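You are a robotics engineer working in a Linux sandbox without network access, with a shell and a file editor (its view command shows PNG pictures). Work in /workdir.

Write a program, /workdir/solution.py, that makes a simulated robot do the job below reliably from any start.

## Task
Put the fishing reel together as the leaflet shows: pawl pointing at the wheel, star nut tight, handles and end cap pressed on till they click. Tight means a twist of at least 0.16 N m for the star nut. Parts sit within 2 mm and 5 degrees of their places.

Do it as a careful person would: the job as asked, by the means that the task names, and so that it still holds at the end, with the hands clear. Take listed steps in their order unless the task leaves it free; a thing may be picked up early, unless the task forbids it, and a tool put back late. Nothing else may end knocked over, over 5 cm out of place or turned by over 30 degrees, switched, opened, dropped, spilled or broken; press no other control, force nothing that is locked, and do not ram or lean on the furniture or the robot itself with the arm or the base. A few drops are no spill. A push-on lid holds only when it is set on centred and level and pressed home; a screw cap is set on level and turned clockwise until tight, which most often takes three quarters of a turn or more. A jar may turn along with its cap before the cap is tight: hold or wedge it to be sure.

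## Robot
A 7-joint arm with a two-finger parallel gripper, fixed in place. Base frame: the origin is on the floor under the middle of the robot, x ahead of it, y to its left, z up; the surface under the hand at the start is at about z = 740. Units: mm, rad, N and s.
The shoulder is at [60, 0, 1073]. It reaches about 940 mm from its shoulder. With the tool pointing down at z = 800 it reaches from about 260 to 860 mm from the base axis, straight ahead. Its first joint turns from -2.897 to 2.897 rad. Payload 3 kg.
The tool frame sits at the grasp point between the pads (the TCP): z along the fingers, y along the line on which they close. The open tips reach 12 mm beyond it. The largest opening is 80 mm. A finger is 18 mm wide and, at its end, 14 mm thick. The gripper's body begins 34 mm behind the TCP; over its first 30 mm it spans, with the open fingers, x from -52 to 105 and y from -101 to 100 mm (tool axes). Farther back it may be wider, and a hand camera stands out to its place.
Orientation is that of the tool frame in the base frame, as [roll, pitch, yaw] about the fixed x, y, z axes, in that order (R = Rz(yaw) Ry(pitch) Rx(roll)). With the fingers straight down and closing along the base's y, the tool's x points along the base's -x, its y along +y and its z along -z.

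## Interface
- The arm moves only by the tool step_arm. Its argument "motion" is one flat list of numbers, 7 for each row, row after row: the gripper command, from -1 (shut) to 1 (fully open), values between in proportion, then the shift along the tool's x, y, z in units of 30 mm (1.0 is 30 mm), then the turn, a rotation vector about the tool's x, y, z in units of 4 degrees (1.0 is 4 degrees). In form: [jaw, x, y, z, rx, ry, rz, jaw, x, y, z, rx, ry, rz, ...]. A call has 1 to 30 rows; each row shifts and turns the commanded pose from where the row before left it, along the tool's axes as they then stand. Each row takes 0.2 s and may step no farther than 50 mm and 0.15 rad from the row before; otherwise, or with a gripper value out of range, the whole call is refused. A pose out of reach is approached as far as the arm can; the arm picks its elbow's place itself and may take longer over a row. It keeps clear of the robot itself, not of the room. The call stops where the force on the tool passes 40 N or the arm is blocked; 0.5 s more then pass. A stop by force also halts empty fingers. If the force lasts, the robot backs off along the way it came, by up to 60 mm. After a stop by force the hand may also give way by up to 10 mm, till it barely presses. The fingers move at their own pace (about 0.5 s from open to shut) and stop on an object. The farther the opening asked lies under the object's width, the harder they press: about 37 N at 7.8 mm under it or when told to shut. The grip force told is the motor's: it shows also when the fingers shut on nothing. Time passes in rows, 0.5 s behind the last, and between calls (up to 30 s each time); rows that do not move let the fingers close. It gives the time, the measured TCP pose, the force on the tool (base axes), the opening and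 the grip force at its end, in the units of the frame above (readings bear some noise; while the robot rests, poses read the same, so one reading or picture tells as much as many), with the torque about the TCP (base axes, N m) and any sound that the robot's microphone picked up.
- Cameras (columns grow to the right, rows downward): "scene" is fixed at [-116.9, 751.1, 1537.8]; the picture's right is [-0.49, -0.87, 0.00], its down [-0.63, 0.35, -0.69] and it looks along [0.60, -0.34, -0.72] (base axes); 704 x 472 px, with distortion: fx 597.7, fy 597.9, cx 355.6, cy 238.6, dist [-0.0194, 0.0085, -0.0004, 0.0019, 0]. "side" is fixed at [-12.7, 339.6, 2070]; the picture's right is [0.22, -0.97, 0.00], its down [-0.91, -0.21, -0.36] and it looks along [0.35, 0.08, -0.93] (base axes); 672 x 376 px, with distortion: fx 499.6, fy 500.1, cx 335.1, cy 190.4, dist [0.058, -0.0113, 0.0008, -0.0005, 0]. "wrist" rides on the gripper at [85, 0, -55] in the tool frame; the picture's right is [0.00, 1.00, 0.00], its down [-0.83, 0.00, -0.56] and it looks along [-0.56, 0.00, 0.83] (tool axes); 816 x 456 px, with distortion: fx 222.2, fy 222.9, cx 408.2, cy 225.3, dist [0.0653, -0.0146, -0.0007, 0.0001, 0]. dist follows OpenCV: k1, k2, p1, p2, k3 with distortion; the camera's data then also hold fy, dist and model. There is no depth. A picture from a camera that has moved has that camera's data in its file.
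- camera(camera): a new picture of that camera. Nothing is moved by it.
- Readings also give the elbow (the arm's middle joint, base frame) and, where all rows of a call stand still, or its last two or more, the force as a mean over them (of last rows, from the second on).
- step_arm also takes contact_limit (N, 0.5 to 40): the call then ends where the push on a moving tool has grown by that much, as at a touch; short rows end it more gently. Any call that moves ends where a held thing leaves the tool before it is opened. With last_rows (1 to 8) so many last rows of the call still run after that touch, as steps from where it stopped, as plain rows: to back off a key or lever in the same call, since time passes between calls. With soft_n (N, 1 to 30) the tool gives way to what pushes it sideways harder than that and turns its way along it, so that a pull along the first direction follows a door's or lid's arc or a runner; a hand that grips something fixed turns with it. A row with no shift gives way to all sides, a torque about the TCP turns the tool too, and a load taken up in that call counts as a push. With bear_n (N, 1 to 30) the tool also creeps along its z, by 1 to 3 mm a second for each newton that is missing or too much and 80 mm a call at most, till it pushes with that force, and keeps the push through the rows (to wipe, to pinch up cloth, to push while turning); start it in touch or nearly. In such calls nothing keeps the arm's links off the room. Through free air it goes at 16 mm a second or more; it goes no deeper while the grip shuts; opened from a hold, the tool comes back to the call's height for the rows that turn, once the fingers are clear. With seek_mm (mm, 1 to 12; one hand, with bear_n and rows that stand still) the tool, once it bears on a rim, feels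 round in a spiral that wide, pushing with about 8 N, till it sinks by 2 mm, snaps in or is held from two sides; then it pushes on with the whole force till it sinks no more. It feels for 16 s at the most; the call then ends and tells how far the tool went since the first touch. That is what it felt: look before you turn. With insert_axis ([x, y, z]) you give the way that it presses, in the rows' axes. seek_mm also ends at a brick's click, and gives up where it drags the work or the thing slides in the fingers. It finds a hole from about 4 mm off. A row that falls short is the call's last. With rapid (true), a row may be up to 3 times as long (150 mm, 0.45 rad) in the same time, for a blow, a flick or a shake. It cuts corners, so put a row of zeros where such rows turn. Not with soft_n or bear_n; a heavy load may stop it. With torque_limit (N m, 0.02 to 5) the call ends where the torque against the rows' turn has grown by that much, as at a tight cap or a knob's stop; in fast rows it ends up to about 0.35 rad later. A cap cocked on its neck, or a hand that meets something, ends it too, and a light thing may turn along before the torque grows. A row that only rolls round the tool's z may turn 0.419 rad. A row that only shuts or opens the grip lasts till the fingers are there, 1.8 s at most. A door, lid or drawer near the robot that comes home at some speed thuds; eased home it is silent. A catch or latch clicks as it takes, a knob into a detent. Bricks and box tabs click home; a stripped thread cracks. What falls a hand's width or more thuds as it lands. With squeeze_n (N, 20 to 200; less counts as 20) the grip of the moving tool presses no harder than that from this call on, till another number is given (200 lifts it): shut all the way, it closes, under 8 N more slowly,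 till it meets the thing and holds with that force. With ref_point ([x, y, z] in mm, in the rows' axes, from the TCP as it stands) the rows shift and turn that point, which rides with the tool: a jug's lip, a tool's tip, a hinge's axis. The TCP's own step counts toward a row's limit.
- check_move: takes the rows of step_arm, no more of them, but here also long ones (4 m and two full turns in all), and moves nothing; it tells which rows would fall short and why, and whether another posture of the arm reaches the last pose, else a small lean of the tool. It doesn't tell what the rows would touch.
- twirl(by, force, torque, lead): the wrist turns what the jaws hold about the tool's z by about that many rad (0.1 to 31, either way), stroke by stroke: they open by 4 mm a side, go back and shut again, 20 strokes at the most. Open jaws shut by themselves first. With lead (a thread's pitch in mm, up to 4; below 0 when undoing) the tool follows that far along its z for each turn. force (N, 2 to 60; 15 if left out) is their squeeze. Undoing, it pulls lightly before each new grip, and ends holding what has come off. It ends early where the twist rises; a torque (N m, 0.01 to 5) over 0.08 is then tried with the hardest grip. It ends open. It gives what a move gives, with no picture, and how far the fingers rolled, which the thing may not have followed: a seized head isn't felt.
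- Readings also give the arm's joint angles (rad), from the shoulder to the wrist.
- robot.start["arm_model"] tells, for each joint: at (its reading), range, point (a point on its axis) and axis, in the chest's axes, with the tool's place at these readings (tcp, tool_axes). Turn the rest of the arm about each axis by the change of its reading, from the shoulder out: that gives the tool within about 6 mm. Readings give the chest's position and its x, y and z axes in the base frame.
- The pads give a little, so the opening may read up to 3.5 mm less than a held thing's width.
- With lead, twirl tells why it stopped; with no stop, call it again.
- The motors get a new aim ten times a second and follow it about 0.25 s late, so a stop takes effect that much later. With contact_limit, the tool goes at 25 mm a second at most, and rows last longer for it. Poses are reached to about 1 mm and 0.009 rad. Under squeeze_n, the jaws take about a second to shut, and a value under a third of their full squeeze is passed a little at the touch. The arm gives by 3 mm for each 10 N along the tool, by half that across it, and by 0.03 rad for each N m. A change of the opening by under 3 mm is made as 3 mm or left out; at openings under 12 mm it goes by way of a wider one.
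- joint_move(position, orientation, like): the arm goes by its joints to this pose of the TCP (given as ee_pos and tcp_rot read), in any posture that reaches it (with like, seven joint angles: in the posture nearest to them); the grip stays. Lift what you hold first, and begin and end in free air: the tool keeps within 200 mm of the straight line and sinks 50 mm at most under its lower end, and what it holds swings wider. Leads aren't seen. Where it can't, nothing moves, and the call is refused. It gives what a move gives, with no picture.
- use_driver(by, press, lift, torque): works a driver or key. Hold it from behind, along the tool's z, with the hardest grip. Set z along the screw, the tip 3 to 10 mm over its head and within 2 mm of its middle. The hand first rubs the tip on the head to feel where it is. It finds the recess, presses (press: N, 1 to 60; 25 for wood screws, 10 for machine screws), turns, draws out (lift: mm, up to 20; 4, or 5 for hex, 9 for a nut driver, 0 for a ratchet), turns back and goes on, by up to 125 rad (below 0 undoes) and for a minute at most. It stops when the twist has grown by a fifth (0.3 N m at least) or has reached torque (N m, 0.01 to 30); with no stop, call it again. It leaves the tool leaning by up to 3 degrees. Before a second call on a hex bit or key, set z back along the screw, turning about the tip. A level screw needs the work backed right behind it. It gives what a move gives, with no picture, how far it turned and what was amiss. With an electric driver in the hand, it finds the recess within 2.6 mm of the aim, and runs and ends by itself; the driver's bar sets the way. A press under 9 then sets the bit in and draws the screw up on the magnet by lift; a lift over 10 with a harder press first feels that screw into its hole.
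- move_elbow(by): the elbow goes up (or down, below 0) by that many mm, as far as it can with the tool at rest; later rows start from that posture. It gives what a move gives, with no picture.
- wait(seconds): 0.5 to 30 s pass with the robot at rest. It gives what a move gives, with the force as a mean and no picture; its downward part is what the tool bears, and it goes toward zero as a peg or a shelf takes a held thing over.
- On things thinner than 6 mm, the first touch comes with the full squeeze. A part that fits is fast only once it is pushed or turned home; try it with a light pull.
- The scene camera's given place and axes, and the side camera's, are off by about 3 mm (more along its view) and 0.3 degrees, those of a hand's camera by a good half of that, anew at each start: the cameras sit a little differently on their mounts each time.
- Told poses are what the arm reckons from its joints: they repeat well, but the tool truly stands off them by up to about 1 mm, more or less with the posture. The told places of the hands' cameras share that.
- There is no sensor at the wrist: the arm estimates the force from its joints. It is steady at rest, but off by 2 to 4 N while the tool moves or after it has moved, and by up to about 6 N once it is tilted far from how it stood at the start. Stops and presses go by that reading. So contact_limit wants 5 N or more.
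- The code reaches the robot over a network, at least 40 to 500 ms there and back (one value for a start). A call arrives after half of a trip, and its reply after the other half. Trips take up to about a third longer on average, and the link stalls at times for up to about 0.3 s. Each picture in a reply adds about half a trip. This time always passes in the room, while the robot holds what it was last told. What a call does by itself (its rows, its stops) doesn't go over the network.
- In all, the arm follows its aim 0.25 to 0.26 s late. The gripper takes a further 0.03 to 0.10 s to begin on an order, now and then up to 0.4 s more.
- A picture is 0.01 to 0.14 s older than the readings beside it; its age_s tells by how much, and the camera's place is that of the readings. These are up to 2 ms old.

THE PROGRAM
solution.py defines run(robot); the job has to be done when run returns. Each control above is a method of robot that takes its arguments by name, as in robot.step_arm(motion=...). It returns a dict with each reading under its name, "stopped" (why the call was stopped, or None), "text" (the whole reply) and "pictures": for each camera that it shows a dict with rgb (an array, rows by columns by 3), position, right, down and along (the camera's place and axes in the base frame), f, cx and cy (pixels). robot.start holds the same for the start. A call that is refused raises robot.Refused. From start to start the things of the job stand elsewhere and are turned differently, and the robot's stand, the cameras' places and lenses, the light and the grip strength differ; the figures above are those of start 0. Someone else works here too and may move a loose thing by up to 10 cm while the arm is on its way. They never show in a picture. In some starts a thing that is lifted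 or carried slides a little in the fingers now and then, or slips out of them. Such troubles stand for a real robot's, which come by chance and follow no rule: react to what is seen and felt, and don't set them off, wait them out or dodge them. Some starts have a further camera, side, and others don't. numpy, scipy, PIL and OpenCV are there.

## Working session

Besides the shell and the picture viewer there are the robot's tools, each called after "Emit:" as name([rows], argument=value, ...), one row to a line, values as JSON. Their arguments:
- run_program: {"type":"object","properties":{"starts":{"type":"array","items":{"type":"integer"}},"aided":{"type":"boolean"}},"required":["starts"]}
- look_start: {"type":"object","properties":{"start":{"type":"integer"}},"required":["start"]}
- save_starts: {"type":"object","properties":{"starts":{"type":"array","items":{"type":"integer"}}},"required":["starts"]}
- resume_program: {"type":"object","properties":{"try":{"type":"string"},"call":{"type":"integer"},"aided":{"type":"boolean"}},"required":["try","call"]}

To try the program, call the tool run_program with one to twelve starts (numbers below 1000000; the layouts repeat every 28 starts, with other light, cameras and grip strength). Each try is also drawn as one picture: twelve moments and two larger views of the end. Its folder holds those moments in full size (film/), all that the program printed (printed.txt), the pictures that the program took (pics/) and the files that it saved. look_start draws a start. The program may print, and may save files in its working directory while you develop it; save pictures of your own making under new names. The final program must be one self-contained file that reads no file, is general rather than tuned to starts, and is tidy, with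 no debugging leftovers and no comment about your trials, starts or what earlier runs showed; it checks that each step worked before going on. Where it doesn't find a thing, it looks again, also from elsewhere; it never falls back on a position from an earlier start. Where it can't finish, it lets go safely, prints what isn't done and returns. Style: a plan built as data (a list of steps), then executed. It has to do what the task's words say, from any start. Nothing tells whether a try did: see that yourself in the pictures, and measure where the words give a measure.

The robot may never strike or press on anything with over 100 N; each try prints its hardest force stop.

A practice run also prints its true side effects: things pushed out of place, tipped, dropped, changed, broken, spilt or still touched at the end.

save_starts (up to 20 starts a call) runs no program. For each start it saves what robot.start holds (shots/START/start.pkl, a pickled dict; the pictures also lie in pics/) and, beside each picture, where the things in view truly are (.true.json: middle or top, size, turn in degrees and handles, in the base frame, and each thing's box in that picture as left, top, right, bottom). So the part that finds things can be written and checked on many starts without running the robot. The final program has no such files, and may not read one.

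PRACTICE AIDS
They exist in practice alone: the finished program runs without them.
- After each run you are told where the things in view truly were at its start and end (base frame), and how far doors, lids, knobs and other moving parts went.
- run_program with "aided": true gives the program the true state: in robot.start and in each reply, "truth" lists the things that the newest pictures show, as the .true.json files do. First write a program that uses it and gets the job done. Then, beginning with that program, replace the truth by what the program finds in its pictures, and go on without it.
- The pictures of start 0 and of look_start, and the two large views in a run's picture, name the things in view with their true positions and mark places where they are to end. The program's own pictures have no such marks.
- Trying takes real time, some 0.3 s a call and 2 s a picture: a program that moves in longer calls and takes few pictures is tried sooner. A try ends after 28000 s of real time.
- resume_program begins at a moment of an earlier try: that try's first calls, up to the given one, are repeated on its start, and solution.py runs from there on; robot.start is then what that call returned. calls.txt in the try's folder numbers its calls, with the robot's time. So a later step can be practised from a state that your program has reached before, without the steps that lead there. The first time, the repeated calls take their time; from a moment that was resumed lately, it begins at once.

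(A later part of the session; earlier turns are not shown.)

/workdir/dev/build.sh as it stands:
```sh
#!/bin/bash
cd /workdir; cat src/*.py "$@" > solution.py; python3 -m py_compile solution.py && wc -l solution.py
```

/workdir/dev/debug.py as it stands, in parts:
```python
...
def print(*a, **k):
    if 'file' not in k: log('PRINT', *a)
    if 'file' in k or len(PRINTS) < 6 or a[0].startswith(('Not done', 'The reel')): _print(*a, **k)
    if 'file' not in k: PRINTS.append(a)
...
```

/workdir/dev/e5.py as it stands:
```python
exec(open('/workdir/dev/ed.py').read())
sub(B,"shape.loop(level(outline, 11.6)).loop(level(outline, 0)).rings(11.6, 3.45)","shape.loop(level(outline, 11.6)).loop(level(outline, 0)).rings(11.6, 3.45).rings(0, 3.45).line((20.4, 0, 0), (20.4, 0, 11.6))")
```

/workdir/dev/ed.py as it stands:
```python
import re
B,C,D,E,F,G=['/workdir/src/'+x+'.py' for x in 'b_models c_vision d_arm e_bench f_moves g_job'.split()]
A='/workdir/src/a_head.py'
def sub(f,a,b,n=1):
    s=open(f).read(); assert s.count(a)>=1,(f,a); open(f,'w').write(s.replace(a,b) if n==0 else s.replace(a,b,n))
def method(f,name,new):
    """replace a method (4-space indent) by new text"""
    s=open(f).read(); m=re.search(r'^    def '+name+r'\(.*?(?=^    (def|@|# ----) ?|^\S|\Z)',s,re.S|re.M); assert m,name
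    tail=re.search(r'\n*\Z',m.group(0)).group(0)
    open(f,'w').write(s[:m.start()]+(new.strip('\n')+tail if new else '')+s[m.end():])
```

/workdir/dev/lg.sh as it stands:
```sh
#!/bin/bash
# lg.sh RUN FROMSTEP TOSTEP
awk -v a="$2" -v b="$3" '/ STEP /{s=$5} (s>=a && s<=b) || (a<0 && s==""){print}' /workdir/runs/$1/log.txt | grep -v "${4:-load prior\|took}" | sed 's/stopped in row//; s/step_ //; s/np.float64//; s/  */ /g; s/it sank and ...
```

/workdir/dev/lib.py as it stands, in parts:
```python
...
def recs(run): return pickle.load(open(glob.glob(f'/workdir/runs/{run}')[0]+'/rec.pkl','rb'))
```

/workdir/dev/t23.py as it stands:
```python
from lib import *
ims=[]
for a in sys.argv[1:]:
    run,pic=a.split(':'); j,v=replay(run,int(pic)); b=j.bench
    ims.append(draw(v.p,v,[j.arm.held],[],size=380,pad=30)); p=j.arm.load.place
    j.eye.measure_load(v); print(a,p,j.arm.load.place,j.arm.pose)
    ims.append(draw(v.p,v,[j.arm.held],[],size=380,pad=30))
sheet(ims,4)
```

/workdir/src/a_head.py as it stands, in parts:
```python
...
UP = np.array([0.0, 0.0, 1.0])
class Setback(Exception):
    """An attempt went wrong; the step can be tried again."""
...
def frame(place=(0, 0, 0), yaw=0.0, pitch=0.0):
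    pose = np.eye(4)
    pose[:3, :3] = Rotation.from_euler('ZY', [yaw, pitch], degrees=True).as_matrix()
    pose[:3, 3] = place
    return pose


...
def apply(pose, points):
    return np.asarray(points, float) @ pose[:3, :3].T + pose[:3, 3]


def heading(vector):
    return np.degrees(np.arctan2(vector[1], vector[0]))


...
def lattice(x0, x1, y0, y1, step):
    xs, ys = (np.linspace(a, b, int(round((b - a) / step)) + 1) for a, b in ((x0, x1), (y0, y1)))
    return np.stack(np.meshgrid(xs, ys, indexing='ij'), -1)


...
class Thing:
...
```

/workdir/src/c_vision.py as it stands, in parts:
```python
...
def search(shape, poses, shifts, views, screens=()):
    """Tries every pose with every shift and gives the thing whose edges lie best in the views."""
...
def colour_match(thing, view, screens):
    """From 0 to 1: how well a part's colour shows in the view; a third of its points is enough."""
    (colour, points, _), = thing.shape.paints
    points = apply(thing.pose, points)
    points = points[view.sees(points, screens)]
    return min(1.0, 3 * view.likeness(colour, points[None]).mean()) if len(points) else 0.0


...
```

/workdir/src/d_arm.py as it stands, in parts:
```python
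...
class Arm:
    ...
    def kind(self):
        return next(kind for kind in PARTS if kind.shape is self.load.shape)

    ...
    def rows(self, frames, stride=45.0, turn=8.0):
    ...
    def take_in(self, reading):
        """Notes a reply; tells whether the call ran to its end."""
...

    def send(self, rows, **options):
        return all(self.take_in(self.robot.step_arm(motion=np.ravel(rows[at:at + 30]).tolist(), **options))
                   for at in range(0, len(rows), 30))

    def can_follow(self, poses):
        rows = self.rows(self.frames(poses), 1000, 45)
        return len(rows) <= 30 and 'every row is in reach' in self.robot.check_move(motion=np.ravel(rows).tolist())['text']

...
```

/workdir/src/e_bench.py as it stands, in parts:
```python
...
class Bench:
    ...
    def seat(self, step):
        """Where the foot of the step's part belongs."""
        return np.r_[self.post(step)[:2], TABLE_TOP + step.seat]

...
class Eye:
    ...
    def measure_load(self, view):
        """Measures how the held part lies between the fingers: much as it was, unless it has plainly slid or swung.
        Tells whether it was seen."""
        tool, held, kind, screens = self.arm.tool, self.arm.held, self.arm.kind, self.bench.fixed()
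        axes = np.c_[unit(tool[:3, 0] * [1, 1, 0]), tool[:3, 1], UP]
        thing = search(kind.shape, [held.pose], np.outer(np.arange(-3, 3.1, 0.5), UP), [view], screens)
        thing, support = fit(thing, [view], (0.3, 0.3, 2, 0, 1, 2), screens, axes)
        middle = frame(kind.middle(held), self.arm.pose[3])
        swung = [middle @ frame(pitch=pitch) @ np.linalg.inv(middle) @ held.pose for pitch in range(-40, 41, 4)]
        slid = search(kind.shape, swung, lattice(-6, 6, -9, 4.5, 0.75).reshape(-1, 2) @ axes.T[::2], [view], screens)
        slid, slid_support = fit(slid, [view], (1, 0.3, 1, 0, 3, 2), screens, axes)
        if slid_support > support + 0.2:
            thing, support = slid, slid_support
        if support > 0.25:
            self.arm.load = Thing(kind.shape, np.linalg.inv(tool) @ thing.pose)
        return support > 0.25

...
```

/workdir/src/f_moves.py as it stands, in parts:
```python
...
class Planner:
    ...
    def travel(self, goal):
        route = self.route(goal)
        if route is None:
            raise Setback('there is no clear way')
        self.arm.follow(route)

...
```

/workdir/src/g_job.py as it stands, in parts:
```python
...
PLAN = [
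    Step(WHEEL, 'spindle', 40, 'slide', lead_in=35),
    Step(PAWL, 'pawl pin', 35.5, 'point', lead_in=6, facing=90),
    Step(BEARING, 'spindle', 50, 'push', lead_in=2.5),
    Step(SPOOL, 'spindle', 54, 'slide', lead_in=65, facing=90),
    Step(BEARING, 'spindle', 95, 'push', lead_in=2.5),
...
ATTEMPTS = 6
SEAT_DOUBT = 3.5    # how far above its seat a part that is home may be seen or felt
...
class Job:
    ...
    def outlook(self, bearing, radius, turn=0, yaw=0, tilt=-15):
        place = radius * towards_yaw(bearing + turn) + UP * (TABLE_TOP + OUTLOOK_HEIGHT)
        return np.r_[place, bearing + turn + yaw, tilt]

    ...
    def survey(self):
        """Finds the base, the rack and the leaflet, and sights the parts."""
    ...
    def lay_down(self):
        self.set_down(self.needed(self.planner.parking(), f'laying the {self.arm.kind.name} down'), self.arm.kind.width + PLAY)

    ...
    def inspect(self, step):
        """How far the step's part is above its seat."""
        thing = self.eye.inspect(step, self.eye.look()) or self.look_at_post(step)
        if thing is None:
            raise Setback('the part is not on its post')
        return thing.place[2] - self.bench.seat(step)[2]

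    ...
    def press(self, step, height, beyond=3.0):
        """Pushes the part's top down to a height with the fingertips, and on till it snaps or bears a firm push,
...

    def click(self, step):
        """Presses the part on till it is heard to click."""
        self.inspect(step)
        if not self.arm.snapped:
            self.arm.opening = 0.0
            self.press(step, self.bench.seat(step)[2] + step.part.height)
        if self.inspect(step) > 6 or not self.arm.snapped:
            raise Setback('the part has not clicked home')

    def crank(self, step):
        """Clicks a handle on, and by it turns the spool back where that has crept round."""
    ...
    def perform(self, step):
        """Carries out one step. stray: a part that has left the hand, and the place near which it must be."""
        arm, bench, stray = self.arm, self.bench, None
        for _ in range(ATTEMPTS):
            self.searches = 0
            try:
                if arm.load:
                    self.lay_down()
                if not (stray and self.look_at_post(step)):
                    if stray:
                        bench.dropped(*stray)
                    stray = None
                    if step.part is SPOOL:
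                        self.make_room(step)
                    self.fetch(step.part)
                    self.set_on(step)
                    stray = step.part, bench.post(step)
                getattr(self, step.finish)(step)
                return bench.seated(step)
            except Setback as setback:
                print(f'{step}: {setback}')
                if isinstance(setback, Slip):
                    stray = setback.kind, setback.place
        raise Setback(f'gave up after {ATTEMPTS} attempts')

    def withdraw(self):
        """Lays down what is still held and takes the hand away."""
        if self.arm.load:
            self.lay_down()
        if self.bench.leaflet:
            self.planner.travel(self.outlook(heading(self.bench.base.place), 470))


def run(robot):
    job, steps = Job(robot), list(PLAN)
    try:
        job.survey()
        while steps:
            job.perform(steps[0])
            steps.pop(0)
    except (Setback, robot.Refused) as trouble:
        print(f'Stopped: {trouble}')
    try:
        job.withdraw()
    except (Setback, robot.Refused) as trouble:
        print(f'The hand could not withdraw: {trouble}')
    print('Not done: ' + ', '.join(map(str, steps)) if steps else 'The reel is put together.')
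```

```bash
cd /workdir/dev && export OMP_NUM_THREADS=1; cat > t40.py <<'E'
from lib import *
out=[]
for d in sorted(glob.glob('/workdir/runs/'+sys.argv[1])):
    try: R=recs(d.split('/')[-1])
    except Exception: continue
    R=[r for r in R if r['leaflet'] is not None]; T=[t for r in R for t in r['truth'] if 'leaf' in t['name']]
    if not T: continue
    l=R[-1]['leaflet']; e=apply(np.linalg.inv(l),T[0]['centre'])-[95,0,133]
    out.append(f"{d.split('start')[-1]}:{e[0]:.0f},{e[1]:.0f},{heading(l[:,0])-T[0]['yaw']-90:.0f}")
print(' '.join(out))
E
python3 t40.py '0[23][459]_*'; cd ..; W=150 dev/lg.sh 035_start81 1 1 | sed -n 15,26p;  W=150 dev/lg.sh 035_start69 1 1 | grep -v "plan grasp" | head -32
```

```text
23:0,0,-0 27:4,1,-0 5:-0,1,-0 33:2,-0,-0 36:3,-2,-0 40:4,1,-0 44:4,3,-0 45:1,2,0 54:0,0,-1 57:3,2,-1 58:2,2,0 59:-0,1,0 62:8,2,-0 63:2,0,0 65:5,1,0 66:1,1,-0 69:0,0,-1 70:-0,1,-0 71:-1,1,0 74:0,2,-0 75:5,1,-1 56:1,-3,0 58:2,2,0 60:4,2,-0 61:5,-0,-0 64:-0,2,-0 67:-2,0,1 68:3,-1,-1 69:-2,-58,0 71:-1,2,0 72:-1,3,-0 73:-1,2,1 76:-2,2,1 56:1,-3,0 64:0,3,-0 69:-1,0,-1 71:-1,2,0 77:4,-0,0 78:-1,1,-1 79:2,-2,1 80:1,0,-0 81:0,-1,1 82:-2,0,-1 83:2,0,-0 84:2,-2,0
 66 p14 114s plan mounting [650.9 -71.9 795.6 90.4 28.2] 
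 68 p15 121s load [0.26, 0.52] [17.2 -0. 20.9] [651.8 -68.9 803.4] lean 20 ERR [ 0.8 -2.9 -8.6] tilt 0 dyaw 2.6 yaw 87
 68 p15 121s base [649.1 -29.2 740. ] 0.4 [] []
 68 p15 121s plan mounting None 
 68 p15 121s PRINT pawl on the pawl pin: no pose for setting the pawl on the pawl pin is in reach
 69 p15 121s plan parking [ 525. -225. 773. 60. 30.] 
 71 p15 128s release [-126.9 -157.6 -42.7]
 74 p15 130s plan grasp [ 525.5 -223.4 761.3 59.5 10.2] (True,)
 76 p16 133s measure pawl 0.82 [ 529. -220.6 746. ] lean 0 ERR [-0. 0.4 0. ] tilt 0 dyaw 0.4 yaw 57
 77 p16 133s plan grasp [ 525.4 -226.1 759.5 57.4 26. ] (True,)
 79 p17 136s measure pawl 0.85 [ 529. -220.4 746. ] lean 0 ERR [0. 0.6 0. ] tilt 0 dyaw -0.2 yaw 57
 80 p17 136s plan grasp [ 525.4 -225.9 759.5 56.8 26. ] (True,)
 92 p22 149s STEP 1 pawl on the pawl pin
 95 p23 153s measure pawl 0.75 [567.6 115.2 746. ] lean 0
102 p23 161s plan mounting [650.7 -71.7 795.1 89.4 28. ] 
103 p23 166s [542. -9.9 847.3] F [0.5 2.4 0.5] w 0.0 19: the held thing left the tool 
103 p23 166s PRINT pawl on the pawl pin: the pawl slipped out of the fingers
104 p23 166s plan viewing [650.7 -71.7 861.5 90. 0. ] 
106 p24 171s base [649.7 -30.2 740. ] -0.1 [] []
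106 p24 171s inspect 0.2 None None
109 p25 176s measure pawl 0.62 [541.4 -1.4 745.1] lean 88
109 p25 176s plan tipping None 
110 p25 176s plan dragging (array([539.1, 1.8, 767.8, 0. , -7. ]), array([-60., 0., 0.])) 
116 p25 189s plan viewing [486.6 1.8 792.4 0. -25. ] 
118 p26 192s measure pawl 0.0 [504.7 13.4 745.1] lean 87
118 p26 192s measure pawl 0.59 [530.5 -0.6 745.1] lean 88
120 p26 192s plan tipping (array([535.6, 2.7, 760.8, 31.8, 0. ]), array([660.7, 215.8, 768.3, 89.2, 0. ])) 
127 p26 207s [661.2 215.9 768.9] F [0.5 1.6 2.9] w 11.3 14: TOUCH 
127 p26 207s release [ 5.6 288.4 -30.6]
130 p26 210s plan viewing [661.2 216.4 800.2 30. 0. ] 
132 p27 213s measure pawl 0.54 [660.2 210.2 752.6] lean 88
134 p27 213s plan tipping (array([660.3, 216.3, 768.3, 88.9, 0. ]), array([656.6, 166.5, 768.3, 89.5, 0. ])) 
142 p27 228s [656.8 166.4 769. ] F [0.7 0.6 0.9] w 11.3 14: TOUCH 
142 p27 228s release [ 0.6 238.2 -30.9]
145 p27 230s plan viewing [656.2 166.2 799.8 30. 0. ] 
147 p28 234s measure pawl 0.34 [651.1 160.7 746. ] lean 0
147 p28 234s measure pawl 0.82 [642.3 158.4 746. ] lean 0
147 p28 234s measure pawl 0.21 [695. 135. 760.1] lean 87
150 p29 241s measure pawl 0.67 [641.3 160.5 746. ] lean 0
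157 p29 250s PRINT pawl on the pawl pin: the fingers did not close on the pawl
160 p30 253s measure pawl 0.33 [639.5 148.2 745.1] lean 88
160 p30 253s measure pawl 0.65 [643.2 138.2 746. ] lean 0
160 p30 253s measure pawl 0.32 [693.3 240.5 760.1] lean 87
163 p31 259s measure pawl 0.87 [645.5 136.1 746. ] lean 0
```

```bash
cd /workdir/dev && export OMP_NUM_THREADS=1; time python3 t32.py load '034_*,035_*' | cut -c1-120; python3 t23.py 035_start81:15 035_start77:49
```

```text
bearing 87 median 1.1 >3: 6
click wheel 48 median 1.3 >3: 0
collar 42 median 1.1 >3: 0
end cap 40 median 1.0 >3: 0
handle 82 median 1.4 >3: 2
pawl 46 median 1.5 >3: 7
spool 44 median 1.4 >3: 0
star nut 42 median 1.2 >3: 0
washer 42 median 1.1 >3: 1
034_start60 19 bearing True [  0.7  -0.3 -10. ] lean 13/3 tilt 29
034_start67 13 pawl True [-2.7 -3.  -3.1] lean 18/1 tilt 26
034_start67 14 pawl True [-2.6 -1.7 -4.3] lean 0/17 tilt 44
034_start67 15 pawl True [-2.4 -1.  -3.6] lean 0/11 tilt 43
034_start73 15 pawl True [-0.  -3.9 -0.3] lean 1/0 tilt 26
034_start73 16 pawl True [-0.6 -3.9 -0.3] lean 1/0 tilt 27
034_start76 14 pawl True [ 2.6 -1.4 -0.9] lean 0/0 tilt 29
035_start56 25 bearing True [ 3.2  4.1 -2.9] lean 9/0 tilt 28
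035_start56 26 bearing True [ 3.3  4.1 -2.8] lean 0/9 tilt 37
035_start56 27 bearing True [2.6 3.  0.2] lean 18/17 tilt 38
035_start56 28 bearing True [ 2.2  2.9 -1. ] lean 0/2 tilt 19
035_start56 29 bearing True [ 2.4  2.7 -0.6] lean 1/2 tilt 20
035_start69 63 washer True [ 2.2  0.4 -3.3] lean 0/0 tilt 0
035_start81 15 pawl True [ 0.8 -2.9 -8.6] lean 20/0 tilt 28
035_start84 49 handle True [ 4.5 -0.6  2.5] lean 8/3 tilt 55
035_start84 50 handle True [4.9 0.6 1.9] lean 1/9 tilt 47
035_start81:15 [ 8.93  0.   18.01] [17.16 -0.03 20.95] [651.6  -71.9  826.5   90.23  28.3 ]
035_start77:49 [16.39  0.   16.65] [15.18 -0.52 21.33] [438.4  617.1  886.2  -10.19  55.23]
real	0m43.347s
user	1m17.245s
sys	0m0.824s
```

View /workdir/viz/a.png

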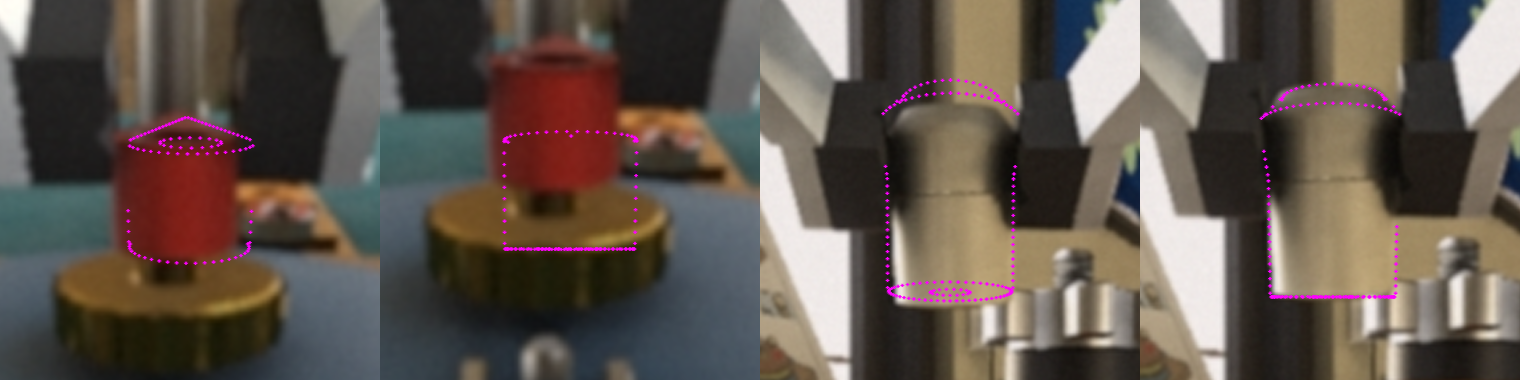

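```bash
cd /workdir && export OMP_NUM_THREADS=1; cat > /tmp/e.py <<'E'
exec(open('/workdir/dev/ed.py').read())
sub(E,"""        thing = search(kind.shape, [held.pose], np.outer(np.arange(-3, 3.1, 0.5), UP), [view], screens)
""","""        thing = search(kind.shape, [held.pose], lattice(-1.5, 1.5, -3, 3, 0.5).reshape(-1, 2) @ axes.T[1:], [view], screens)
        held = Thing(kind.shape, frame((thing.place - held.place) * [1, 1, 0]) @ held.pose)
""")
sub(E,"""        if slid_support > support + 0.2:
""","""        if slid_support > support + 0.2 and colour_match(slid, view, screens) > 0.8 * colour_match(thing, view, screens):
""")
method(G,'click','''
    def click(self, step):
        """Presses the part on till it is heard to click, and feels and sees that it is there."""
        self.inspect(step)
        self.arm.opening = 0.0
        short = self.press(step, self.bench.seat(step)[2] + step.part.height)
        self.inspect(step)
        if short > SEAT_DOUBT or not self.arm.snapped:
            raise Setback('the part has not clicked home')
''')
sub(G,"""        arm, bench, stray = self.arm, self.bench, None
        for _ in range(ATTEMPTS):""","""        arm, bench, stray = self.arm, self.bench, None
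        arm.snapped = False
        for _ in range(ATTEMPTS):""")
E
python3 /tmp/e.py; cd dev; python3 t32.py load '034_*,035_*' | cut -c1-120; cd ..; W=150 dev/lg.sh 035_start56 4 4 | grep -v "plan grasp\|base \[" | head -32
```

```text
bearing 87 median 1.0 >3: 4
click wheel 48 median 1.3 >3: 0
collar 42 median 1.1 >3: 0
end cap 40 median 1.0 >3: 0
handle 82 median 1.4 >3: 2
pawl 46 median 1.5 >3: 6
spool 44 median 1.4 >3: 0
star nut 42 median 1.2 >3: 0
washer 42 median 1.2 >3: 2
034_start67 13 pawl True [-2.7 -2.6  0.4] lean 1/1 tilt 26
034_start67 14 pawl True [-3.  -1.7 -4.3] lean 0/17 tilt 44
034_start67 15 pawl True [-1.9 -1.  -3.6] lean 0/11 tilt 43
034_start73 15 pawl True [-0.3 -3.9 -0.3] lean 1/0 tilt 26
034_start73 16 pawl True [-0.7 -4.  -0.2] lean 1/0 tilt 27
034_start76 14 pawl True [ 2.6 -1.4 -0.9] lean 0/0 tilt 29
035_start56 26 bearing True [ 3.7  3.8 -2.8] lean 0/9 tilt 37
035_start56 27 bearing True [2.6 3.  0.2] lean 18/17 tilt 38
035_start56 28 bearing True [ 2.2  2.9 -1. ] lean 0/2 tilt 19
035_start56 29 bearing True [ 2.3  2.8 -0.6] lean 1/2 tilt 20
035_start69 63 washer True [ 2.2  0.3 -3.2] lean 0/0 tilt 0
035_start79 31 washer True [ 1.2  0.2 -3. ] lean 0/1 tilt -1
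035_start84 49 handle True [ 4.4 -0.8  2.4] lean 8/3 tilt 55
035_start84 50 handle True [5.  0.5 1.9] lean 1/9 tilt 47
125 p23 194s STEP 4 bearing on the spindle
128 p24 201s measure bearing 0.88 [353.5 763.3 759. ] lean 0 ERR [-0.5 -0.7 0. ] tilt 0
135 p24 210s plan mounting [517. 545.2 849. 50. 28.3] 
137 p25 213s load [0.4, 0.76] [ 4.2 0. 16.8] [521.2 550.1 903.1] lean 9 ERR [ 3.2 4.1 -2.9] tilt 0
138 p25 213s plan mounting [512.2 539.7 850.9 50. 37.6] 
140 p26 216s load [0.69, 0.72] [ 4.5 0. 17.2] [516.3 545.1 906.2] lean 0 ERR [ 3.3 4.1 -2.8] tilt 9
142 p26 220s [511.6 539.3 892.9] F [-1.5 0.1 0.2] w 24.4 12: TOUCH 
143 p26 223s [511.4 538.9 891.5] F [-1.2 -1.3 2. ] w 24.4 11: TOUCH 
144 p27 223s load [0.53, 0.77] [ 2.9 0.2 14.3] [514.6 543. 882.2] lean 18 ERR [2.6 3. 0.2] tilt 17
146 p27 225s plan mounting [515.2 543.1 849.5 50. 19.7] 
148 p28 227s load [0.71, 0.73] [ 3.1 0.1 14.4] [516.2 544.9 906. ] lean 0 ERR [ 2.2 2.9 -1. ] tilt 2
151 p28 232s [517.6 546.1 891.7] F [-1.3 -0.7 -1.6] w 24.4 12: TOUCH 
152 p28 235s [517.4 545.9 891.6] F [-1.5 -0.6 -0.3] w 24.4 10: TOUCH 
153 p29 235s load [0.75, 0.61] [ 3. 0.4 14.1] [518.4 547.7 881.4] lean 1 ERR [ 2.4 2.7 -0.6] tilt 2
153 p29 235s release [ 2.2 2.7 -2.6]
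156 p30 237s inspect 0.94 43.5 [516.6 545.1 882.5] lean 2 ERR [0.6 0.1 0.5] tilt 2
157 p30 237s plan pressing [516.6 544.7 855. 50. 0. ] 
159 p30 244s [516.7 544.7 863.1] F [-3.8 -5. 15.3] w 15.5 
160 p30 245s [516.8 544.5 861.6] F [-3.7 -5.4 15.4] w 15.5 
161 p30 246s [516.7 544.6 859.9] F [-4.3 -5.8 16.1] w 15.5 
162 p30 246s [516.8 544.5 857.6] F [-4.1 -6.3 15.3] w 15.5 
163 p30 247s [516.7 544.4 855.8] F [-4.4 -6.1 16.4] w 15.5 
164 p30 248s [516.7 544.6 854. ] F [-3.7 -5.6 15.5] w 15.5 
165 p30 249s [516.7 544.5 854. ] F [-4.9 -7.2 19.7] w 15.5 
166 p30 250s [516.7 544.5 854. ] F [-5.8 -8.5 23.3] w 15.5 
167 p30 250s [516.7 544.5 853.5] F [-6.6 -9.6 26.4] w 15.5 
168 p30 251s [516.7 544.5 853.5] F [ -7.4 -10.7 29. ] w 15.5 
169 p30 253s pressed -1.5
```

```bash
cd /workdir && export OMP_NUM_THREADS=1; cat > /tmp/e.py <<'E'
exec(open('/workdir/dev/ed.py').read())
s=open(G).read(); a=s.index('    def withdraw(self):')
open(G,'w').write(s[:a]+'''    def withdraw(self):
        """Lays down what is still held and takes the hand away."""
        for _ in range(ATTEMPTS):
            try:
                if self.arm.load:
                    self.lay_down()
                if self.bench.base:
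                    self.planner.travel(self.outlook(heading(self.bench.base.place), 470))
                return
            except Setback as setback:
                print(f'withdrawing: {setback}')


def run(robot):
    job, steps = Job(robot), list(PLAN)
    try:
        job.survey()
        while steps:
            job.perform(steps[0])
            steps.pop(0)
    except Exception as trouble:
        print(f'Stopped: {trouble!r}')
    job.withdraw()
    print('Not done: ' + ', '.join(map(str, steps)) if steps else 'The reel is put together.')
''')
sub(D,"""    def send(self, rows, **options):
        return all(self.take_in(self.robot.step_arm(motion=np.ravel(rows[at:at + 30]).tolist(), **options))
                   for at in range(0, len(rows), 30))
""","""    def send(self, rows, **options):
        try:
            return all(self.take_in(self.robot.step_arm(motion=np.ravel(rows[at:at + 30]).tolist(), **options))
                       for at in range(0, len(rows), 30))
        except self.robot.Refused as refusal:
            raise Setback(f'a move was refused: {refusal}') from refusal
""")
E
python3 /tmp/e.py; dev/build.sh dev/debug.py
```

```text
1791 solution.py
```

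Emit:
run_program(starts=[85,86,87,88,89,90,91,92,93,94,95,96], aided=true)

```text
start 85: the program ran to its end; ended at 681 s after 377 calls; force stops 0; side effects: none; picture: runs/036_start85/film.png
truly, at the start (base frame, mm): toothed click wheel middle [569.0, 392.0, 745.0], turned -112.0 degrees; ball bearing middle [690.0, 490.0, 759.0], turned -90.0 degrees; wooden spool middle [725.0, -114.0, 763.0], turned 103.0 degrees; ball bearing middle [690.0, 390.0, 759.0], turned -90.0 degrees; leather drag washer middle [706.0, 441.0, 757.0], turned -90.0 degrees; black drag collar middle [482.0, 523.0, 744.0], turned 165.0 degrees; red pawl middle [498.0, 398.0, 746.0], turned -152.0 degrees; star nut middle [575.0, 467.0, 746.0], turned -7.0 degrees; brass end cap middle [555.0, 48.0, 749.0], turned 21.0 degrees; cream handle middle [474.0, 4.0, 751.0], turned 88.0 degrees; cream handle middle [422.0, 36.0, 751.0], turned -161.0 degrees
truly, at the end (base frame, mm): toothed click wheel middle [650.0, 220.0, 785.0], turned -137.0 degrees; ball bearing middle [650.0, 220.0, 794.0], turned -115.0 degrees; wooden spool middle [650.0, 220.0, 818.0], turned 90.0 degrees; ball bearing middle [650.0, 220.0, 839.0], turned -99.0 degrees; leather drag washer middle [650.0, 221.0, 844.0], turned -99.0 degrees; black drag collar middle [650.0, 220.0, 851.0], turned 141.0 degrees; red pawl middle [650.0, 185.0, 782.0], turned -92.0 degrees; star nut middle [650.0, 220.0, 863.0], turned -40.0 degrees; brass end cap middle [650.0, 220.0, 880.0], turned 27.0 degrees; cream handle middle [650.0, 274.0, 840.0], turned 120.0 degrees; cream handle middle [650.0, 166.0, 840.0], turned -120.0 degrees
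The reel is put together.
clock 681.3 real 848 cpu 79

start 86: the program ran to its end; ended at 817 s after 455 calls; force stops 0; side effects: none; picture: runs/036_start86/film.png
truly, at the start (base frame, mm): toothed click wheel middle [421.0, 534.0, 745.0], turned 89.0 degrees; ball bearing middle [424.0, 693.0, 759.0], turned -45.0 degrees; wooden spool middle [774.0, 266.0, 763.0], turned 158.0 degrees; ball bearing middle [495.0, 622.0, 759.0], turned -45.0 degrees; leather drag washer middle [459.0, 664.0, 756.0], turned -54.0 degrees; black drag collar middle [346.0, 465.0, 744.0], turned -167.0 degrees; red pawl middle [517.0, 362.0, 746.0], turned 91.0 degrees; star nut middle [296.0, 533.0, 746.0], turned -22.0 degrees; brass end cap middle [415.0, 398.0, 749.0], turned -11.0 degrees; cream handle middle [460.0, 260.0, 751.0], turned 120.0 degrees; cream handle middle [559.0, 145.0, 751.0], turned 87.0 degrees
truly, at the end (base frame, mm): toothed click wheel middle [587.0, 474.0, 785.0], turned 75.0 degrees; ball bearing middle [587.0, 474.0, 839.0], turned -65.0 degrees; wooden spool middle [587.0, 474.0, 818.0], turned 134.0 degrees; ball bearing middle [587.0, 474.0, 794.0], turned -77.0 degrees; leather drag washer middle [587.0, 474.0, 845.0], turned -149.0 degrees; black drag collar middle [587.0, 474.0, 851.0], turned -172.0 degrees; red pawl middle [611.0, 449.0, 782.0], turned -43.0 degrees; star nut middle [587.0, 474.0, 863.0], turned -18.0 degrees; brass end cap middle [587.0, 474.0, 880.0], turned -15.0 degrees; cream handle middle [550.0, 513.0, 840.0], turned 171.0 degrees; cream handle middle [625.0, 435.0, 840.0], turned -30.0 degrees
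handle on the right pin: the part has swung round between the fingers
handle on the right pin: the part is not on its post
The reel is put together.
clock 817.1 real 1079 cpu 65

start 87: the program ran to its end; ended at 760 s after 375 calls; force stops 0; side effects: none; picture: runs/036_start87/film.png
truly, at the start (base frame, mm): toothed click wheel middle [566.0, 31.0, 745.0], turned 7.0 degrees; ball bearing middle [740.0, 240.0, 759.0], turned -90.0 degrees; wooden spool middle [756.0, -323.0, 763.0], turned 166.0 degrees; ball bearing middle [740.0, 140.0, 759.0], turned -90.0 degrees; leather drag washer middle [746.0, 195.0, 757.0], turned -101.0 degrees; black drag collar middle [562.0, 130.0, 744.0], turned -153.0 degrees; red pawl middle [500.0, 43.0, 746.0], turned 41.0 degrees; star nut middle [361.0, 62.0, 746.0], turned 89.0 degrees; brass end cap middle [434.0, -184.0, 749.0], turned 21.0 degrees; cream handle middle [521.0, -292.0, 751.0], turned -142.0 degrees; cream handle middle [611.0, -357.0, 751.0], turned 102.0 degrees
truly, at the end (base frame, mm): toothed click wheel middle [700.0, -30.0, 785.0], turned 6.0 degrees; ball bearing middle [700.0, -30.0, 839.0], turned -120.0 degrees; wooden spool middle [700.0, -30.0, 818.0], turned -88.0 degrees; ball bearing middle [700.0, -30.0, 794.0], turned -105.0 degrees; leather drag washer middle [700.0, -29.0, 845.0], turned 170.0 degrees; black drag collar middle [700.0, -30.0, 851.0], turned -167.0 degrees; red pawl middle [701.0, -65.0, 782.0], turned -92.0 degrees; star nut middle [700.0, -30.0, 863.0], turned 60.0 degrees; brass end cap middle [700.0, -30.0, 880.0], turned 26.0 degrees; cream handle middle [702.0, -84.0, 840.0], turned -119.0 degrees; cream handle middle [698.0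, 24.0, 840.0], turned 100.0 degrees
The reel is put together.
clock 759.7 real 944 cpu 60

start 88: the program ran to its end; ended at 742 s after 399 calls; force stops 0; side effects: none; picture: runs/036_start88/film.png
truly, at the start (base frame, mm): toothed click wheel middle [340.0, 649.0, 745.0], turned -111.0 degrees; ball bearing middle [354.0, 764.0, 759.0], turned -45.0 degrees; wooden spool middle [697.0, 450.0, 763.0], turned -59.0 degrees; ball bearing middle [424.0, 693.0, 759.0], turned -45.0 degrees; leather drag washer middle [397.0, 734.0, 757.0], turned -41.0 degrees; black drag collar middle [342.0, 471.0, 744.0], turned 96.0 degrees; red pawl middle [278.0, 437.0, 746.0], turned 71.0 degrees; star nut middle [253.0, 808.0, 746.0], turned 146.0 degrees; brass end cap middle [566.0, 338.0, 749.0], turned 167.0 degrees; cream handle middle [482.0, 247.0, 751.0], turned 77.0 degrees; cream handle middle [614.0, 366.0, 751.0], turned 128.0 degrees
truly, at the end (base frame, mm): toothed click wheel middle [516.0, 544.0, 785.0], turned -136.0 degrees; ball bearing middle [516.0, 545.0, 839.0], turned -54.0 degrees; wooden spool middle [517.0, 544.0, 818.0], turned -47.0 degrees; ball bearing middle [516.0, 545.0, 794.0], turned -61.0 degrees; leather drag washer middle [516.0, 545.0, 845.0], turned -44.0 degrees; black drag collar middle [516.0, 545.0, 851.0], turned 101.0 degrees; red pawl middle [540.0, 520.0, 782.0], turned -45.0 degrees; star nut middle [516.0, 544.0, 863.0], turned 111.0 degrees; brass end cap middle [516.0, 544.0, 880.0], turned 177.0 degrees; cream handle middle [554.0, 505.0, 840.0], turned -61.0 degrees; cream handle middle [480.0, 584.0, 840.0], turned 160.0 degrees
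The reel is put together.
clock 741.5 real 970 cpu 58

start 89: the program ran to its end; ended at 687 s after 367 calls; force stops 0; side effects: none; picture: runs/036_start89/film.png
truly, at the start (base frame, mm): toothed click wheel middle [712.0, 249.0, 745.0], turned -58.0 degrees; ball bearing middle [790.0, 390.0, 759.0], turned -90.0 degrees; wooden spool middle [783.0, -123.0, 763.0], turned -175.0 degrees; ball bearing middle [790.0, 290.0, 759.0], turned -90.0 degrees; leather drag washer middle [790.0, 340.0, 757.0], turned -90.0 degrees; black drag collar middle [610.0, 175.0, 744.0], turned 147.0 degrees; red pawl middle [577.0, 258.0, 746.0], turned -164.0 degrees; star nut middle [617.0, 316.0, 746.0], turned -18.0 degrees; brass end cap middle [583.0, -6.0, 749.0], turned 164.0 degrees; cream handle middle [627.0, -19.0, 751.0], turned -106.0 degrees; cream handle middle [479.0, -52.0, 751.0], turned -136.0 degrees
truly, at the end (base frame, mm): toothed click wheel middle [750.0, 120.0, 785.0], turned -116.0 degrees; ball bearing middle [750.0, 120.0, 839.0], turned -114.0 degrees; wooden spool middle [750.0, 120.0, 818.0], turned -92.0 degrees; ball bearing middle [750.0, 120.0, 794.0], turned -110.0 degrees; leather drag washer middle [750.0, 120.0, 845.0], turned -97.0 degrees; black drag collar middle [750.0, 120.0, 851.0], turned 140.0 degrees; red pawl middle [750.0, 85.0, 782.0], turned -90.0 degrees; star nut middle [750.0, 120.0, 863.0], turned -50.0 degrees; brass end cap middle [750.0, 120.0, 880.0], turned 174.0 degrees; cream handle middle [752.0, 174.0, 840.0], turned 144.0 degrees; cream handle middle [749.0, 66.0, 840.0], turned -123.0 degrees
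The reel is put together.
clock 687.0 real 911 cpu 54

start 90: the program ran to its end; ended at 657 s after 356 calls; force stops 0; side effects: none; picture: runs/036_start90/film.png
truly, at the start (base frame, mm): toothed click wheel middle [420.0, 573.0, 745.0], turned 75.0 degrees; ball bearing middle [424.0, 693.0, 759.0], turned -45.0 degrees; wooden spool middle [725.0, 328.0, 763.0], turned 126.0 degrees; ball bearing middle [495.0, 622.0, 759.0], turned -45.0 degrees; leather drag washer middle [473.0, 663.0, 757.0], turned -43.0 degrees; black drag collar middle [341.0, 625.0, 744.0], turned 9.0 degrees; red pawl middle [432.0, 289.0, 746.0], turned -110.0 degrees; star nut middle [291.0, 416.0, 746.0], turned 5.0 degrees; brass end cap middle [507.0, 359.0, 749.0], turned 166.0 degrees; cream handle middle [553.0, 188.0, 751.0], turned -106.0 degrees; cream handle middle [615.0, 211.0, 751.0], turned 96.0 degrees
truly, at the end (base frame, mm): toothed click wheel middle [587.0, 474.0, 785.0], turned 56.0 degrees; ball bearing middle [587.0, 474.0, 839.0], turned -66.0 degrees; wooden spool middle [588.0, 473.0, 818.0], turned 136.0 degrees; ball bearing middle [587.0, 474.0, 794.0], turned -78.0 degrees; leather drag washer middle [587.0, 473.0, 845.0], turned -137.0 degrees; black drag collar middle [587.0, 474.0, 851.0], turned -10.0 degrees; red pawl middle [612.0, 449.0, 782.0], turned -45.0 degrees; star nut middle [587.0, 474.0, 862.0], turned -20.0 degrees; brass end cap middle [587.0, 474.0, 880.0], turned 160.0 degrees; cream handle middle [627.0, 436.0, 840.0], turned -79.0 degrees; cream handle middle [549.0, 511.0, 840.0], turned 167.0 degrees
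The reel is put together.
clock 656.8 real 841 cpu 54

start 91: the program ran to its end; ended at 732 s after 351 calls; force stops 0; side effects: none; picture: runs/036_start91/film.png
truly, at the start (base frame, mm): toothed click wheel middle [505.0, 292.0, 745.0], turned -128.0 degrees; ball bearing middle [690.0, 390.0, 759.0], turned -90.0 degrees; wooden spool middle [382.0, 97.0, 763.0], turned -165.0 degrees; ball bearing middle [690.0, 290.0, 759.0], turned -90.0 degrees; leather drag washer middle [694.0, 342.0, 757.0], turned -91.0 degrees; black drag collar middle [572.0, 448.0, 744.0], turned 72.0 degrees; red pawl middle [413.0, 265.0, 746.0], turned 153.0 degrees; star nut middle [413.0, 448.0, 746.0], turned -64.0 degrees; brass end cap middle [513.0, -28.0, 749.0], turned -14.0 degrees; cream handle middle [541.0, -177.0, 751.0], turned -9.0 degrees; cream handle middle [658.0, -159.0, 751.0], turned -18.0 degrees
truly, at the end (base frame, mm): toothed click wheel middle [650.0, 120.0, 785.0], turned -149.0 degrees; ball bearing middle [650.0, 120.0, 794.0], turned -113.0 degrees; wooden spool middle [650.0, 120.0, 818.0], turned -93.0 degrees; ball bearing middle [650.0, 120.0, 839.0], turned -112.0 degrees; leather drag washer middle [650.0, 120.0, 845.0], turned -96.0 degrees; black drag collar middle [650.0, 120.0, 851.0], turned 52.0 degrees; red pawl middle [650.0, 85.0, 782.0], turned -90.0 degrees; star nut middle [650.0, 120.0, 863.0], turned -109.0 degrees; brass end cap middle [650.0, 120.0, 880.0], turned -3.0 degrees; cream handle middle [648.0, 66.0, 840.0], turned -120.0 degrees; cream handle middle [653.0, 174.0, 840.0], turned 121.0 degrees
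The reel is put together.
clock 731.8 real 910 cpu 52

start 92: the program ran to its end; ended at 87 s after 63 calls; force stops 13, the hardest at 63 N; side effects: none; picture: runs/036_start92/film.png
truly, at the start (base frame, mm): toothed click wheel middle [457.0, 555.0, 745.0], turned -169.0 degrees; ball bearing middle [424.0, 693.0, 759.0], turned -45.0 degrees; wooden spool middle [767.0, 353.0, 763.0], turned 82.0 degrees; ball bearing middle [495.0, 622.0, 759.0], turned -45.0 degrees; leather drag washer middle [461.0, 661.0, 757.0], turned -47.0 degrees; black drag collar middle [354.0, 699.0, 744.0], turned 169.0 degrees; red pawl middle [276.0, 493.0, 746.0], turned 64.0 degrees; star nut middle [363.0, 480.0, 746.0], turned 128.0 degrees; brass end cap middle [497.0, 240.0, 749.0], turned 84.0 degrees; cream handle middle [431.0, 307.0, 751.0], turned 99.0 degrees; cream handle middle [618.0, 288.0, 751.0], turned 60.0 degrees
truly, at the end (base frame, mm): toothed click wheel middle [587.0, 474.0, 785.0], turned 176.0 degrees; ball bearing middle [424.0, 693.0, 759.0], turned -45.0 degrees; wooden spool middle [767.0, 353.0, 763.0], turned 82.0 degrees; ball bearing middle [495.0, 622.0, 759.0], turned -45.0 degrees; leather drag washer middle [461.0, 661.0, 757.0], turned -47.0 degrees; black drag collar middle [354.0, 699.0, 744.0], turned 169.0 degrees; red pawl middle [276.0, 493.0, 746.0], turned 64.0 degrees; star nut middle [363.0, 480.0, 746.0], turned 128.0 degrees; brass end cap middle [497.0, 240.0, 749.0], turned 84.0 degrees; cream handle middle [431.0, 307.0, 751.0], turned 99.0 degrees; cream handle middle [618.0, 288.0, 751.0], turned 60.0 degrees; reel leaflet middle [759.0, 659.0, 873.0], turned -45.0 degrees
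click wheel on the spindle: the arm was stopped on its way
click wheel on the spindle: the arm was stopped on its way
click wheel on the spindle: the arm was stopped on its way
click wheel on the spindle: the arm was stopped on its way
click wheel on the spindle: the arm was stopped on its way
click wheel on the spindle: the arm was stopped on its way
Not done: click wheel on the spindle, pawl on the pawl pin, bearing on the spindle, spool on the spindle, bearing on the spindle, washer on the spindle, collar on the spindle, star nut on the spindle, handle on the right pin, handle on the left pin, end cap on the spindle
clock 87.0 real 178 cpu 29

start 93: the program ran to its end; ended at 646 s after 348 calls; force stops 0; side effects: none; picture: runs/036_start93/film.png
truly, at the start (base frame, mm): toothed click wheel middle [521.0, 114.0, 745.0], turned -42.0 degrees; ball bearing middle [740.0, 290.0, 759.0], turned -90.0 degrees; wooden spool middle [739.0, -163.0, 763.0], turned -3.0 degrees; ball bearing middle [740.0, 190.0, 759.0], turned -90.0 degrees; leather drag washer middle [749.0, 238.0, 757.0], turned -81.0 degrees; black drag collar middle [673.0, 364.0, 744.0], turned 145.0 degrees; red pawl middle [457.0, 120.0, 746.0], turned 30.0 degrees; star nut middle [483.0, 197.0, 746.0], turned -103.0 degrees; brass end cap middle [614.0, -94.0, 749.0], turned -114.0 degrees; cream handle middle [478.0, -31.0, 751.0], turned 166.0 degrees; cream handle middle [582.0, -248.0, 751.0], turned 86.0 degrees
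truly, at the end (base frame, mm): toothed click wheel middle [700.0, 20.0, 785.0], turned -46.0 degrees; ball bearing middle [700.0, 20.0, 838.0], turned -94.0 degrees; wooden spool middle [700.0, 20.0, 817.0], turned -89.0 degrees; ball bearing middle [700.0, 20.0, 794.0], turned -111.0 degrees; leather drag washer middle [700.0, 20.0, 844.0], turned -86.0 degrees; black drag collar middle [700.0, 20.0, 851.0], turned 125.0 degrees; red pawl middle [701.0, -14.0, 782.0], turned -92.0 degrees; star nut middle [700.0, 20.0, 863.0], turned -109.0 degrees; brass end cap middle [700.0, 20.0, 880.0], turned -164.0 degrees; cream handle middle [699.0, 74.0, 840.0], turned 131.0 degrees; cream handle middle [701.0, -34.0, 840.0], turned -128.0 degrees
The reel is put together.
clock 645.9 real 782 cpu 55

start 94: the program ran to its end; ended at 645 s after 353 calls; force stops 0; side effects: none; picture: runs/036_start94/film.png
truly, at the start (base frame, mm): toothed click wheel middle [311.0, 676.0, 745.0], turned 19.0 degrees; ball bearing middle [318.0, 799.0, 759.0], turned -45.0 degrees; wooden spool middle [709.0, 411.0, 763.0], turned 17.0 degrees; ball bearing middle [389.0, 728.0, 759.0], turned -45.0 degrees; leather drag washer middle [357.0, 766.0, 757.0], turned -42.0 degrees; black drag collar middle [253.0, 750.0, 744.0], turned 61.0 degrees; red pawl middle [319.0, 611.0, 746.0], turned 44.0 degrees; star nut middle [229.0, 625.0, 746.0], turned 27.0 degrees; brass end cap middle [573.0, 478.0, 749.0], turned -123.0 degrees; cream handle middle [496.0, 359.0, 751.0], turned 140.0 degrees; cream handle middle [551.0, 274.0, 751.0], turned -158.0 degrees
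truly, at the end (base frame, mm): toothed click wheel middle [481.0, 580.0, 785.0], turned -6.0 degrees; ball bearing middle [481.0, 580.0, 839.0], turned -72.0 degrees; wooden spool middle [482.0, 580.0, 818.0], turned -45.0 degrees; ball bearing middle [481.0, 580.0, 794.0], turned -60.0 degrees; leather drag washer middle [480.0, 580.0, 845.0], turned -54.0 degrees; black drag collar middle [481.0, 580.0, 851.0], turned 34.0 degrees; red pawl middle [506.0, 555.0, 782.0], turned -47.0 degrees; star nut middle [481.0, 580.0, 863.0], turned -10.0 degrees; brass end cap middle [481.0, 580.0, 880.0], turned 170.0 degrees; cream handle middle [443.0, 618.0, 839.0], turned 171.0 degrees; cream handle middle [520.0, 542.0, 840.0], turned -79.0 degrees
The reel is put together.
clock 644.8 real 808 cpu 53

start 95: the program ran to its end; ended at 706 s after 376 calls; force stops 0; side effects: none; picture: runs/036_start95/film.png
truly, at the start (base frame, mm): toothed click wheel middle [484.0, 104.0, 745.0], turned -102.0 degrees; ball bearing middle [690.0, 290.0, 759.0], turned -90.0 degrees; wooden spool middle [580.0, -294.0, 763.0], turned -16.0 degrees; ball bearing middle [690.0, 190.0, 759.0], turned -90.0 degrees; leather drag washer middle [695.0, 246.0, 756.0], turned -90.0 degrees; black drag collar middle [521.0, 182.0, 744.0], turned 43.0 degrees; red pawl middle [385.0, 191.0, 746.0], turned 38.0 degrees; star nut middle [477.0, 310.0, 746.0], turned -147.0 degrees; brass end cap middle [649.0, -104.0, 749.0], turned 133.0 degrees; cream handle middle [526.0, -157.0, 751.0], turned -52.0 degrees; cream handle middle [442.0, -306.0, 751.0], turned 22.0 degrees
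truly, at the end (base frame, mm): toothed click wheel middle [650.0, 20.0, 785.0], turned -106.0 degrees; ball bearing middle [650.0, 20.0, 794.0], turned -125.0 degrees; wooden spool middle [650.0, 20.0, 817.0], turned 90.0 degrees; ball bearing middle [650.0, 20.0, 838.0], turned -110.0 degrees; leather drag washer middle [650.0, 20.0, 844.0], turned -169.0 degrees; black drag collar middle [650.0, 21.0, 851.0], turned 37.0 degrees; red pawl middle [650.0, -15.0, 782.0], turned -87.0 degrees; star nut middle [650.0, 20.0, 863.0], turned -169.0 degrees; brass end cap middle [650.0, 20.0, 880.0], turned 53.0 degrees; cream handle middle [650.0, -34.0, 840.0], turned -143.0 degrees; cream handle middle [650.0, 74.0, 840.0], turned 143.0 degrees
The reel is put together.
clock 706.3 real 844 cpu 62

start 96: the program ran to its end; ended at 721 s after 381 calls; force stops 0; side effects: none; picture: runs/036_start96/film.png
truly, at the start (base frame, mm): toothed click wheel middle [651.0, 227.0, 745.0], turned 49.0 degrees; ball bearing middle [740.0, 290.0, 759.0], turned -90.0 degrees; wooden spool middle [704.0, -322.0, 763.0], turned 95.0 degrees; ball bearing middle [740.0, 190.0, 759.0], turned -90.0 degrees; leather drag washer middle [754.0, 245.0, 757.0], turned -84.0 degrees; black drag collar middle [824.0, 97.0, 744.0], turned -89.0 degrees; red pawl middle [573.0, 80.0, 746.0], turned 158.0 degrees; star nut middle [474.0, 265.0, 746.0], turned 32.0 degrees; brass end cap middle [660.0, -177.0, 749.0], turned -70.0 degrees; cream handle middle [600.0, -200.0, 751.0], turned 100.0 degrees; cream handle middle [462.0, -247.0, 751.0], turned 19.0 degrees
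truly, at the end (base frame, mm): toothed click wheel middle [700.0, 20.0, 785.0], turned 30.0 degrees; ball bearing middle [700.0, 21.0, 839.0], turned -93.0 degrees; wooden spool middle [700.0, 20.0, 818.0], turned 89.0 degrees; ball bearing middle [700.0, 20.0, 794.0], turned -95.0 degrees; leather drag washer middle [700.0, 21.0, 845.0], turned -155.0 degrees; black drag collar middle [700.0, 21.0, 851.0], turned -92.0 degrees; red pawl middle [700.0, -15.0, 782.0], turned -89.0 degrees; star nut middle [700.0, 20.0, 863.0], turned 10.0 degrees; brass end cap middle [700.0, 20.0, 880.0], turned -65.0 degrees; cream handle middle [701.0, 74.0, 840.0], turned 117.0 degrees; cream handle middle [699.0, -34.0, 840.0], turned -144.0 degrees
The reel is put together.
clock 721.2 real 889 cpu 59
```

```bash
cd /workdir; W=190 dev/lg.sh 036_start92 -1 0 | head -28; sed -n 28,42p runs/036_start92/calls.txt | cut -c1-200
```

```text
 20 p7 25s sight {'spool': [1], ' wheel': [0], 'pawl': [6], 'earing': [0, 1], 'washer': [313], 'collar': [1], 'ar nut': [0], 'handle': [430, 560, 0], 'nd cap': [0]}
 20 p7 25s survey base [587.8 473.6 740. ] 44.8 leaflet [155.6 9.8 0. ] {'spool': 1, ' wheel': 1, 'pawl': 1, 'earing': 2, 'washer': 1, 'collar': 1, 'ar nut': 1, 'handle': 3, 'nd cap': 1} cam
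 20 p7 25s STEP 0 click wheel on the spindle
 21 p7 25s plan grasp [457. 554.6 753.5 60. 0. ] (True,)
 23 p8 47s measure click wheel 0.69 [455.7 555. 745. ] lean 0 ERR [-1.3 -0. 0. ] tilt 0
 24 p8 47s plan grasp [455.7 555. 753.5 60. -0. ] (True,)
 32 p8 56s plan mounting [588. 473.7 849. 40. -0.4] 
 34 p9 59s load [0.58, 0.61] [-0.2 0.2 13. ] [587.4 474.1 907.1] lean 1 ERR [-0.6 0.1 0.1] tilt 0
 34 p9 59s base [586.3 473.8 740. ] 44.9 [] []
 37 p9 68s [586.4 473.5 849.1] F [-1.5 -1.6 2.7] w 9.6 16: the held thing left the tool 
 38 p10 68s load [0.08, 0.38] [-0.2 0.2 13. ] [586.5 473.9 841.1] lean 0 ERR [-0.5 -0.1 56.1] tilt 0
 39 p10 70s [586.3 473.4 849.5] F [3.2 4.4 1.4] w 9.7 6: the force on the tool passed its limit at 51 N (the readings are from after the stop) 
 40 p10 70s plan mounting [586.3 473.4 849. 40. 0.7] 
 41 p10 71s [585.4 472.7 851.7] F [0.8 1.1 0.9] w 9.7 2: the force on the tool passed its limit at 61 N (the readings are from after the stop) 
 41 p10 71s PRINT click wheel on the spindle: the arm was stopped on its way
 42 p10 71s plan parking [450. 350. 753. 30. 0.7] 
 43 p10 73s [585.3 472.7 851.9] F [ 3.6 4.5 -2.6] w 9.7 2: the force on the tool passed its limit at 46 N (the readings are from after the stop) 
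 43 p10 73s PRINT click wheel on the spindle: the arm was stopped on its way
 44 p10 73s plan parking [450. 350. 753. 30. 0.7] 
 45 p10 74s [585.3 472.6 852. ] F [ 3.5 4.8 -3.5] w 9.7 2: the force on the tool passed its limit at 54 N (the readings are from after the stop) 
 45 p10 74s PRINT click wheel on the spindle: the arm was stopped on its way
 46 p10 74s plan parking [450. 350. 753. 30. 0.7] 
 47 p10 76s [584.8 472.3 853.3] F [ 2.1 3.5 -3.7] w 9.7 2: the force on the tool passed its limit at 56 N (the readings are from after the stop) 
 47 p10 76s PRINT click wheel on the spindle: the arm was stopped on its way
 48 p10 76s plan parking [450. 350. 753. 30. 0.7] 
 49 p10 77s [584.7 472.3 853.3] F [ 3. 4. -3.9] w 9.7 2: the force on the tool passed its limit at 45 N (the readings are from after the stop) 
 49 p10 77s PRINT click wheel on the spindle: the arm was stopped on its way
 50 p10 77s plan parking [450. 350. 753. 30. 0.7] 
28 52.9 s step_arm
29 53.7 s step_arm
30 55.2 s step_arm
31 56.4 s step_arm
32 56.6 s check_move
33 59.4 s step_arm
34 59.5 s camera
35 60.7 s step_arm
36 63.7 s step_arm
37 67.7 s step_arm
38 68.0 s camera
39 70.0 s step_arm
40 70.1 s check_move
41 71.1 s step_arm
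42 71.6 s check_move
```

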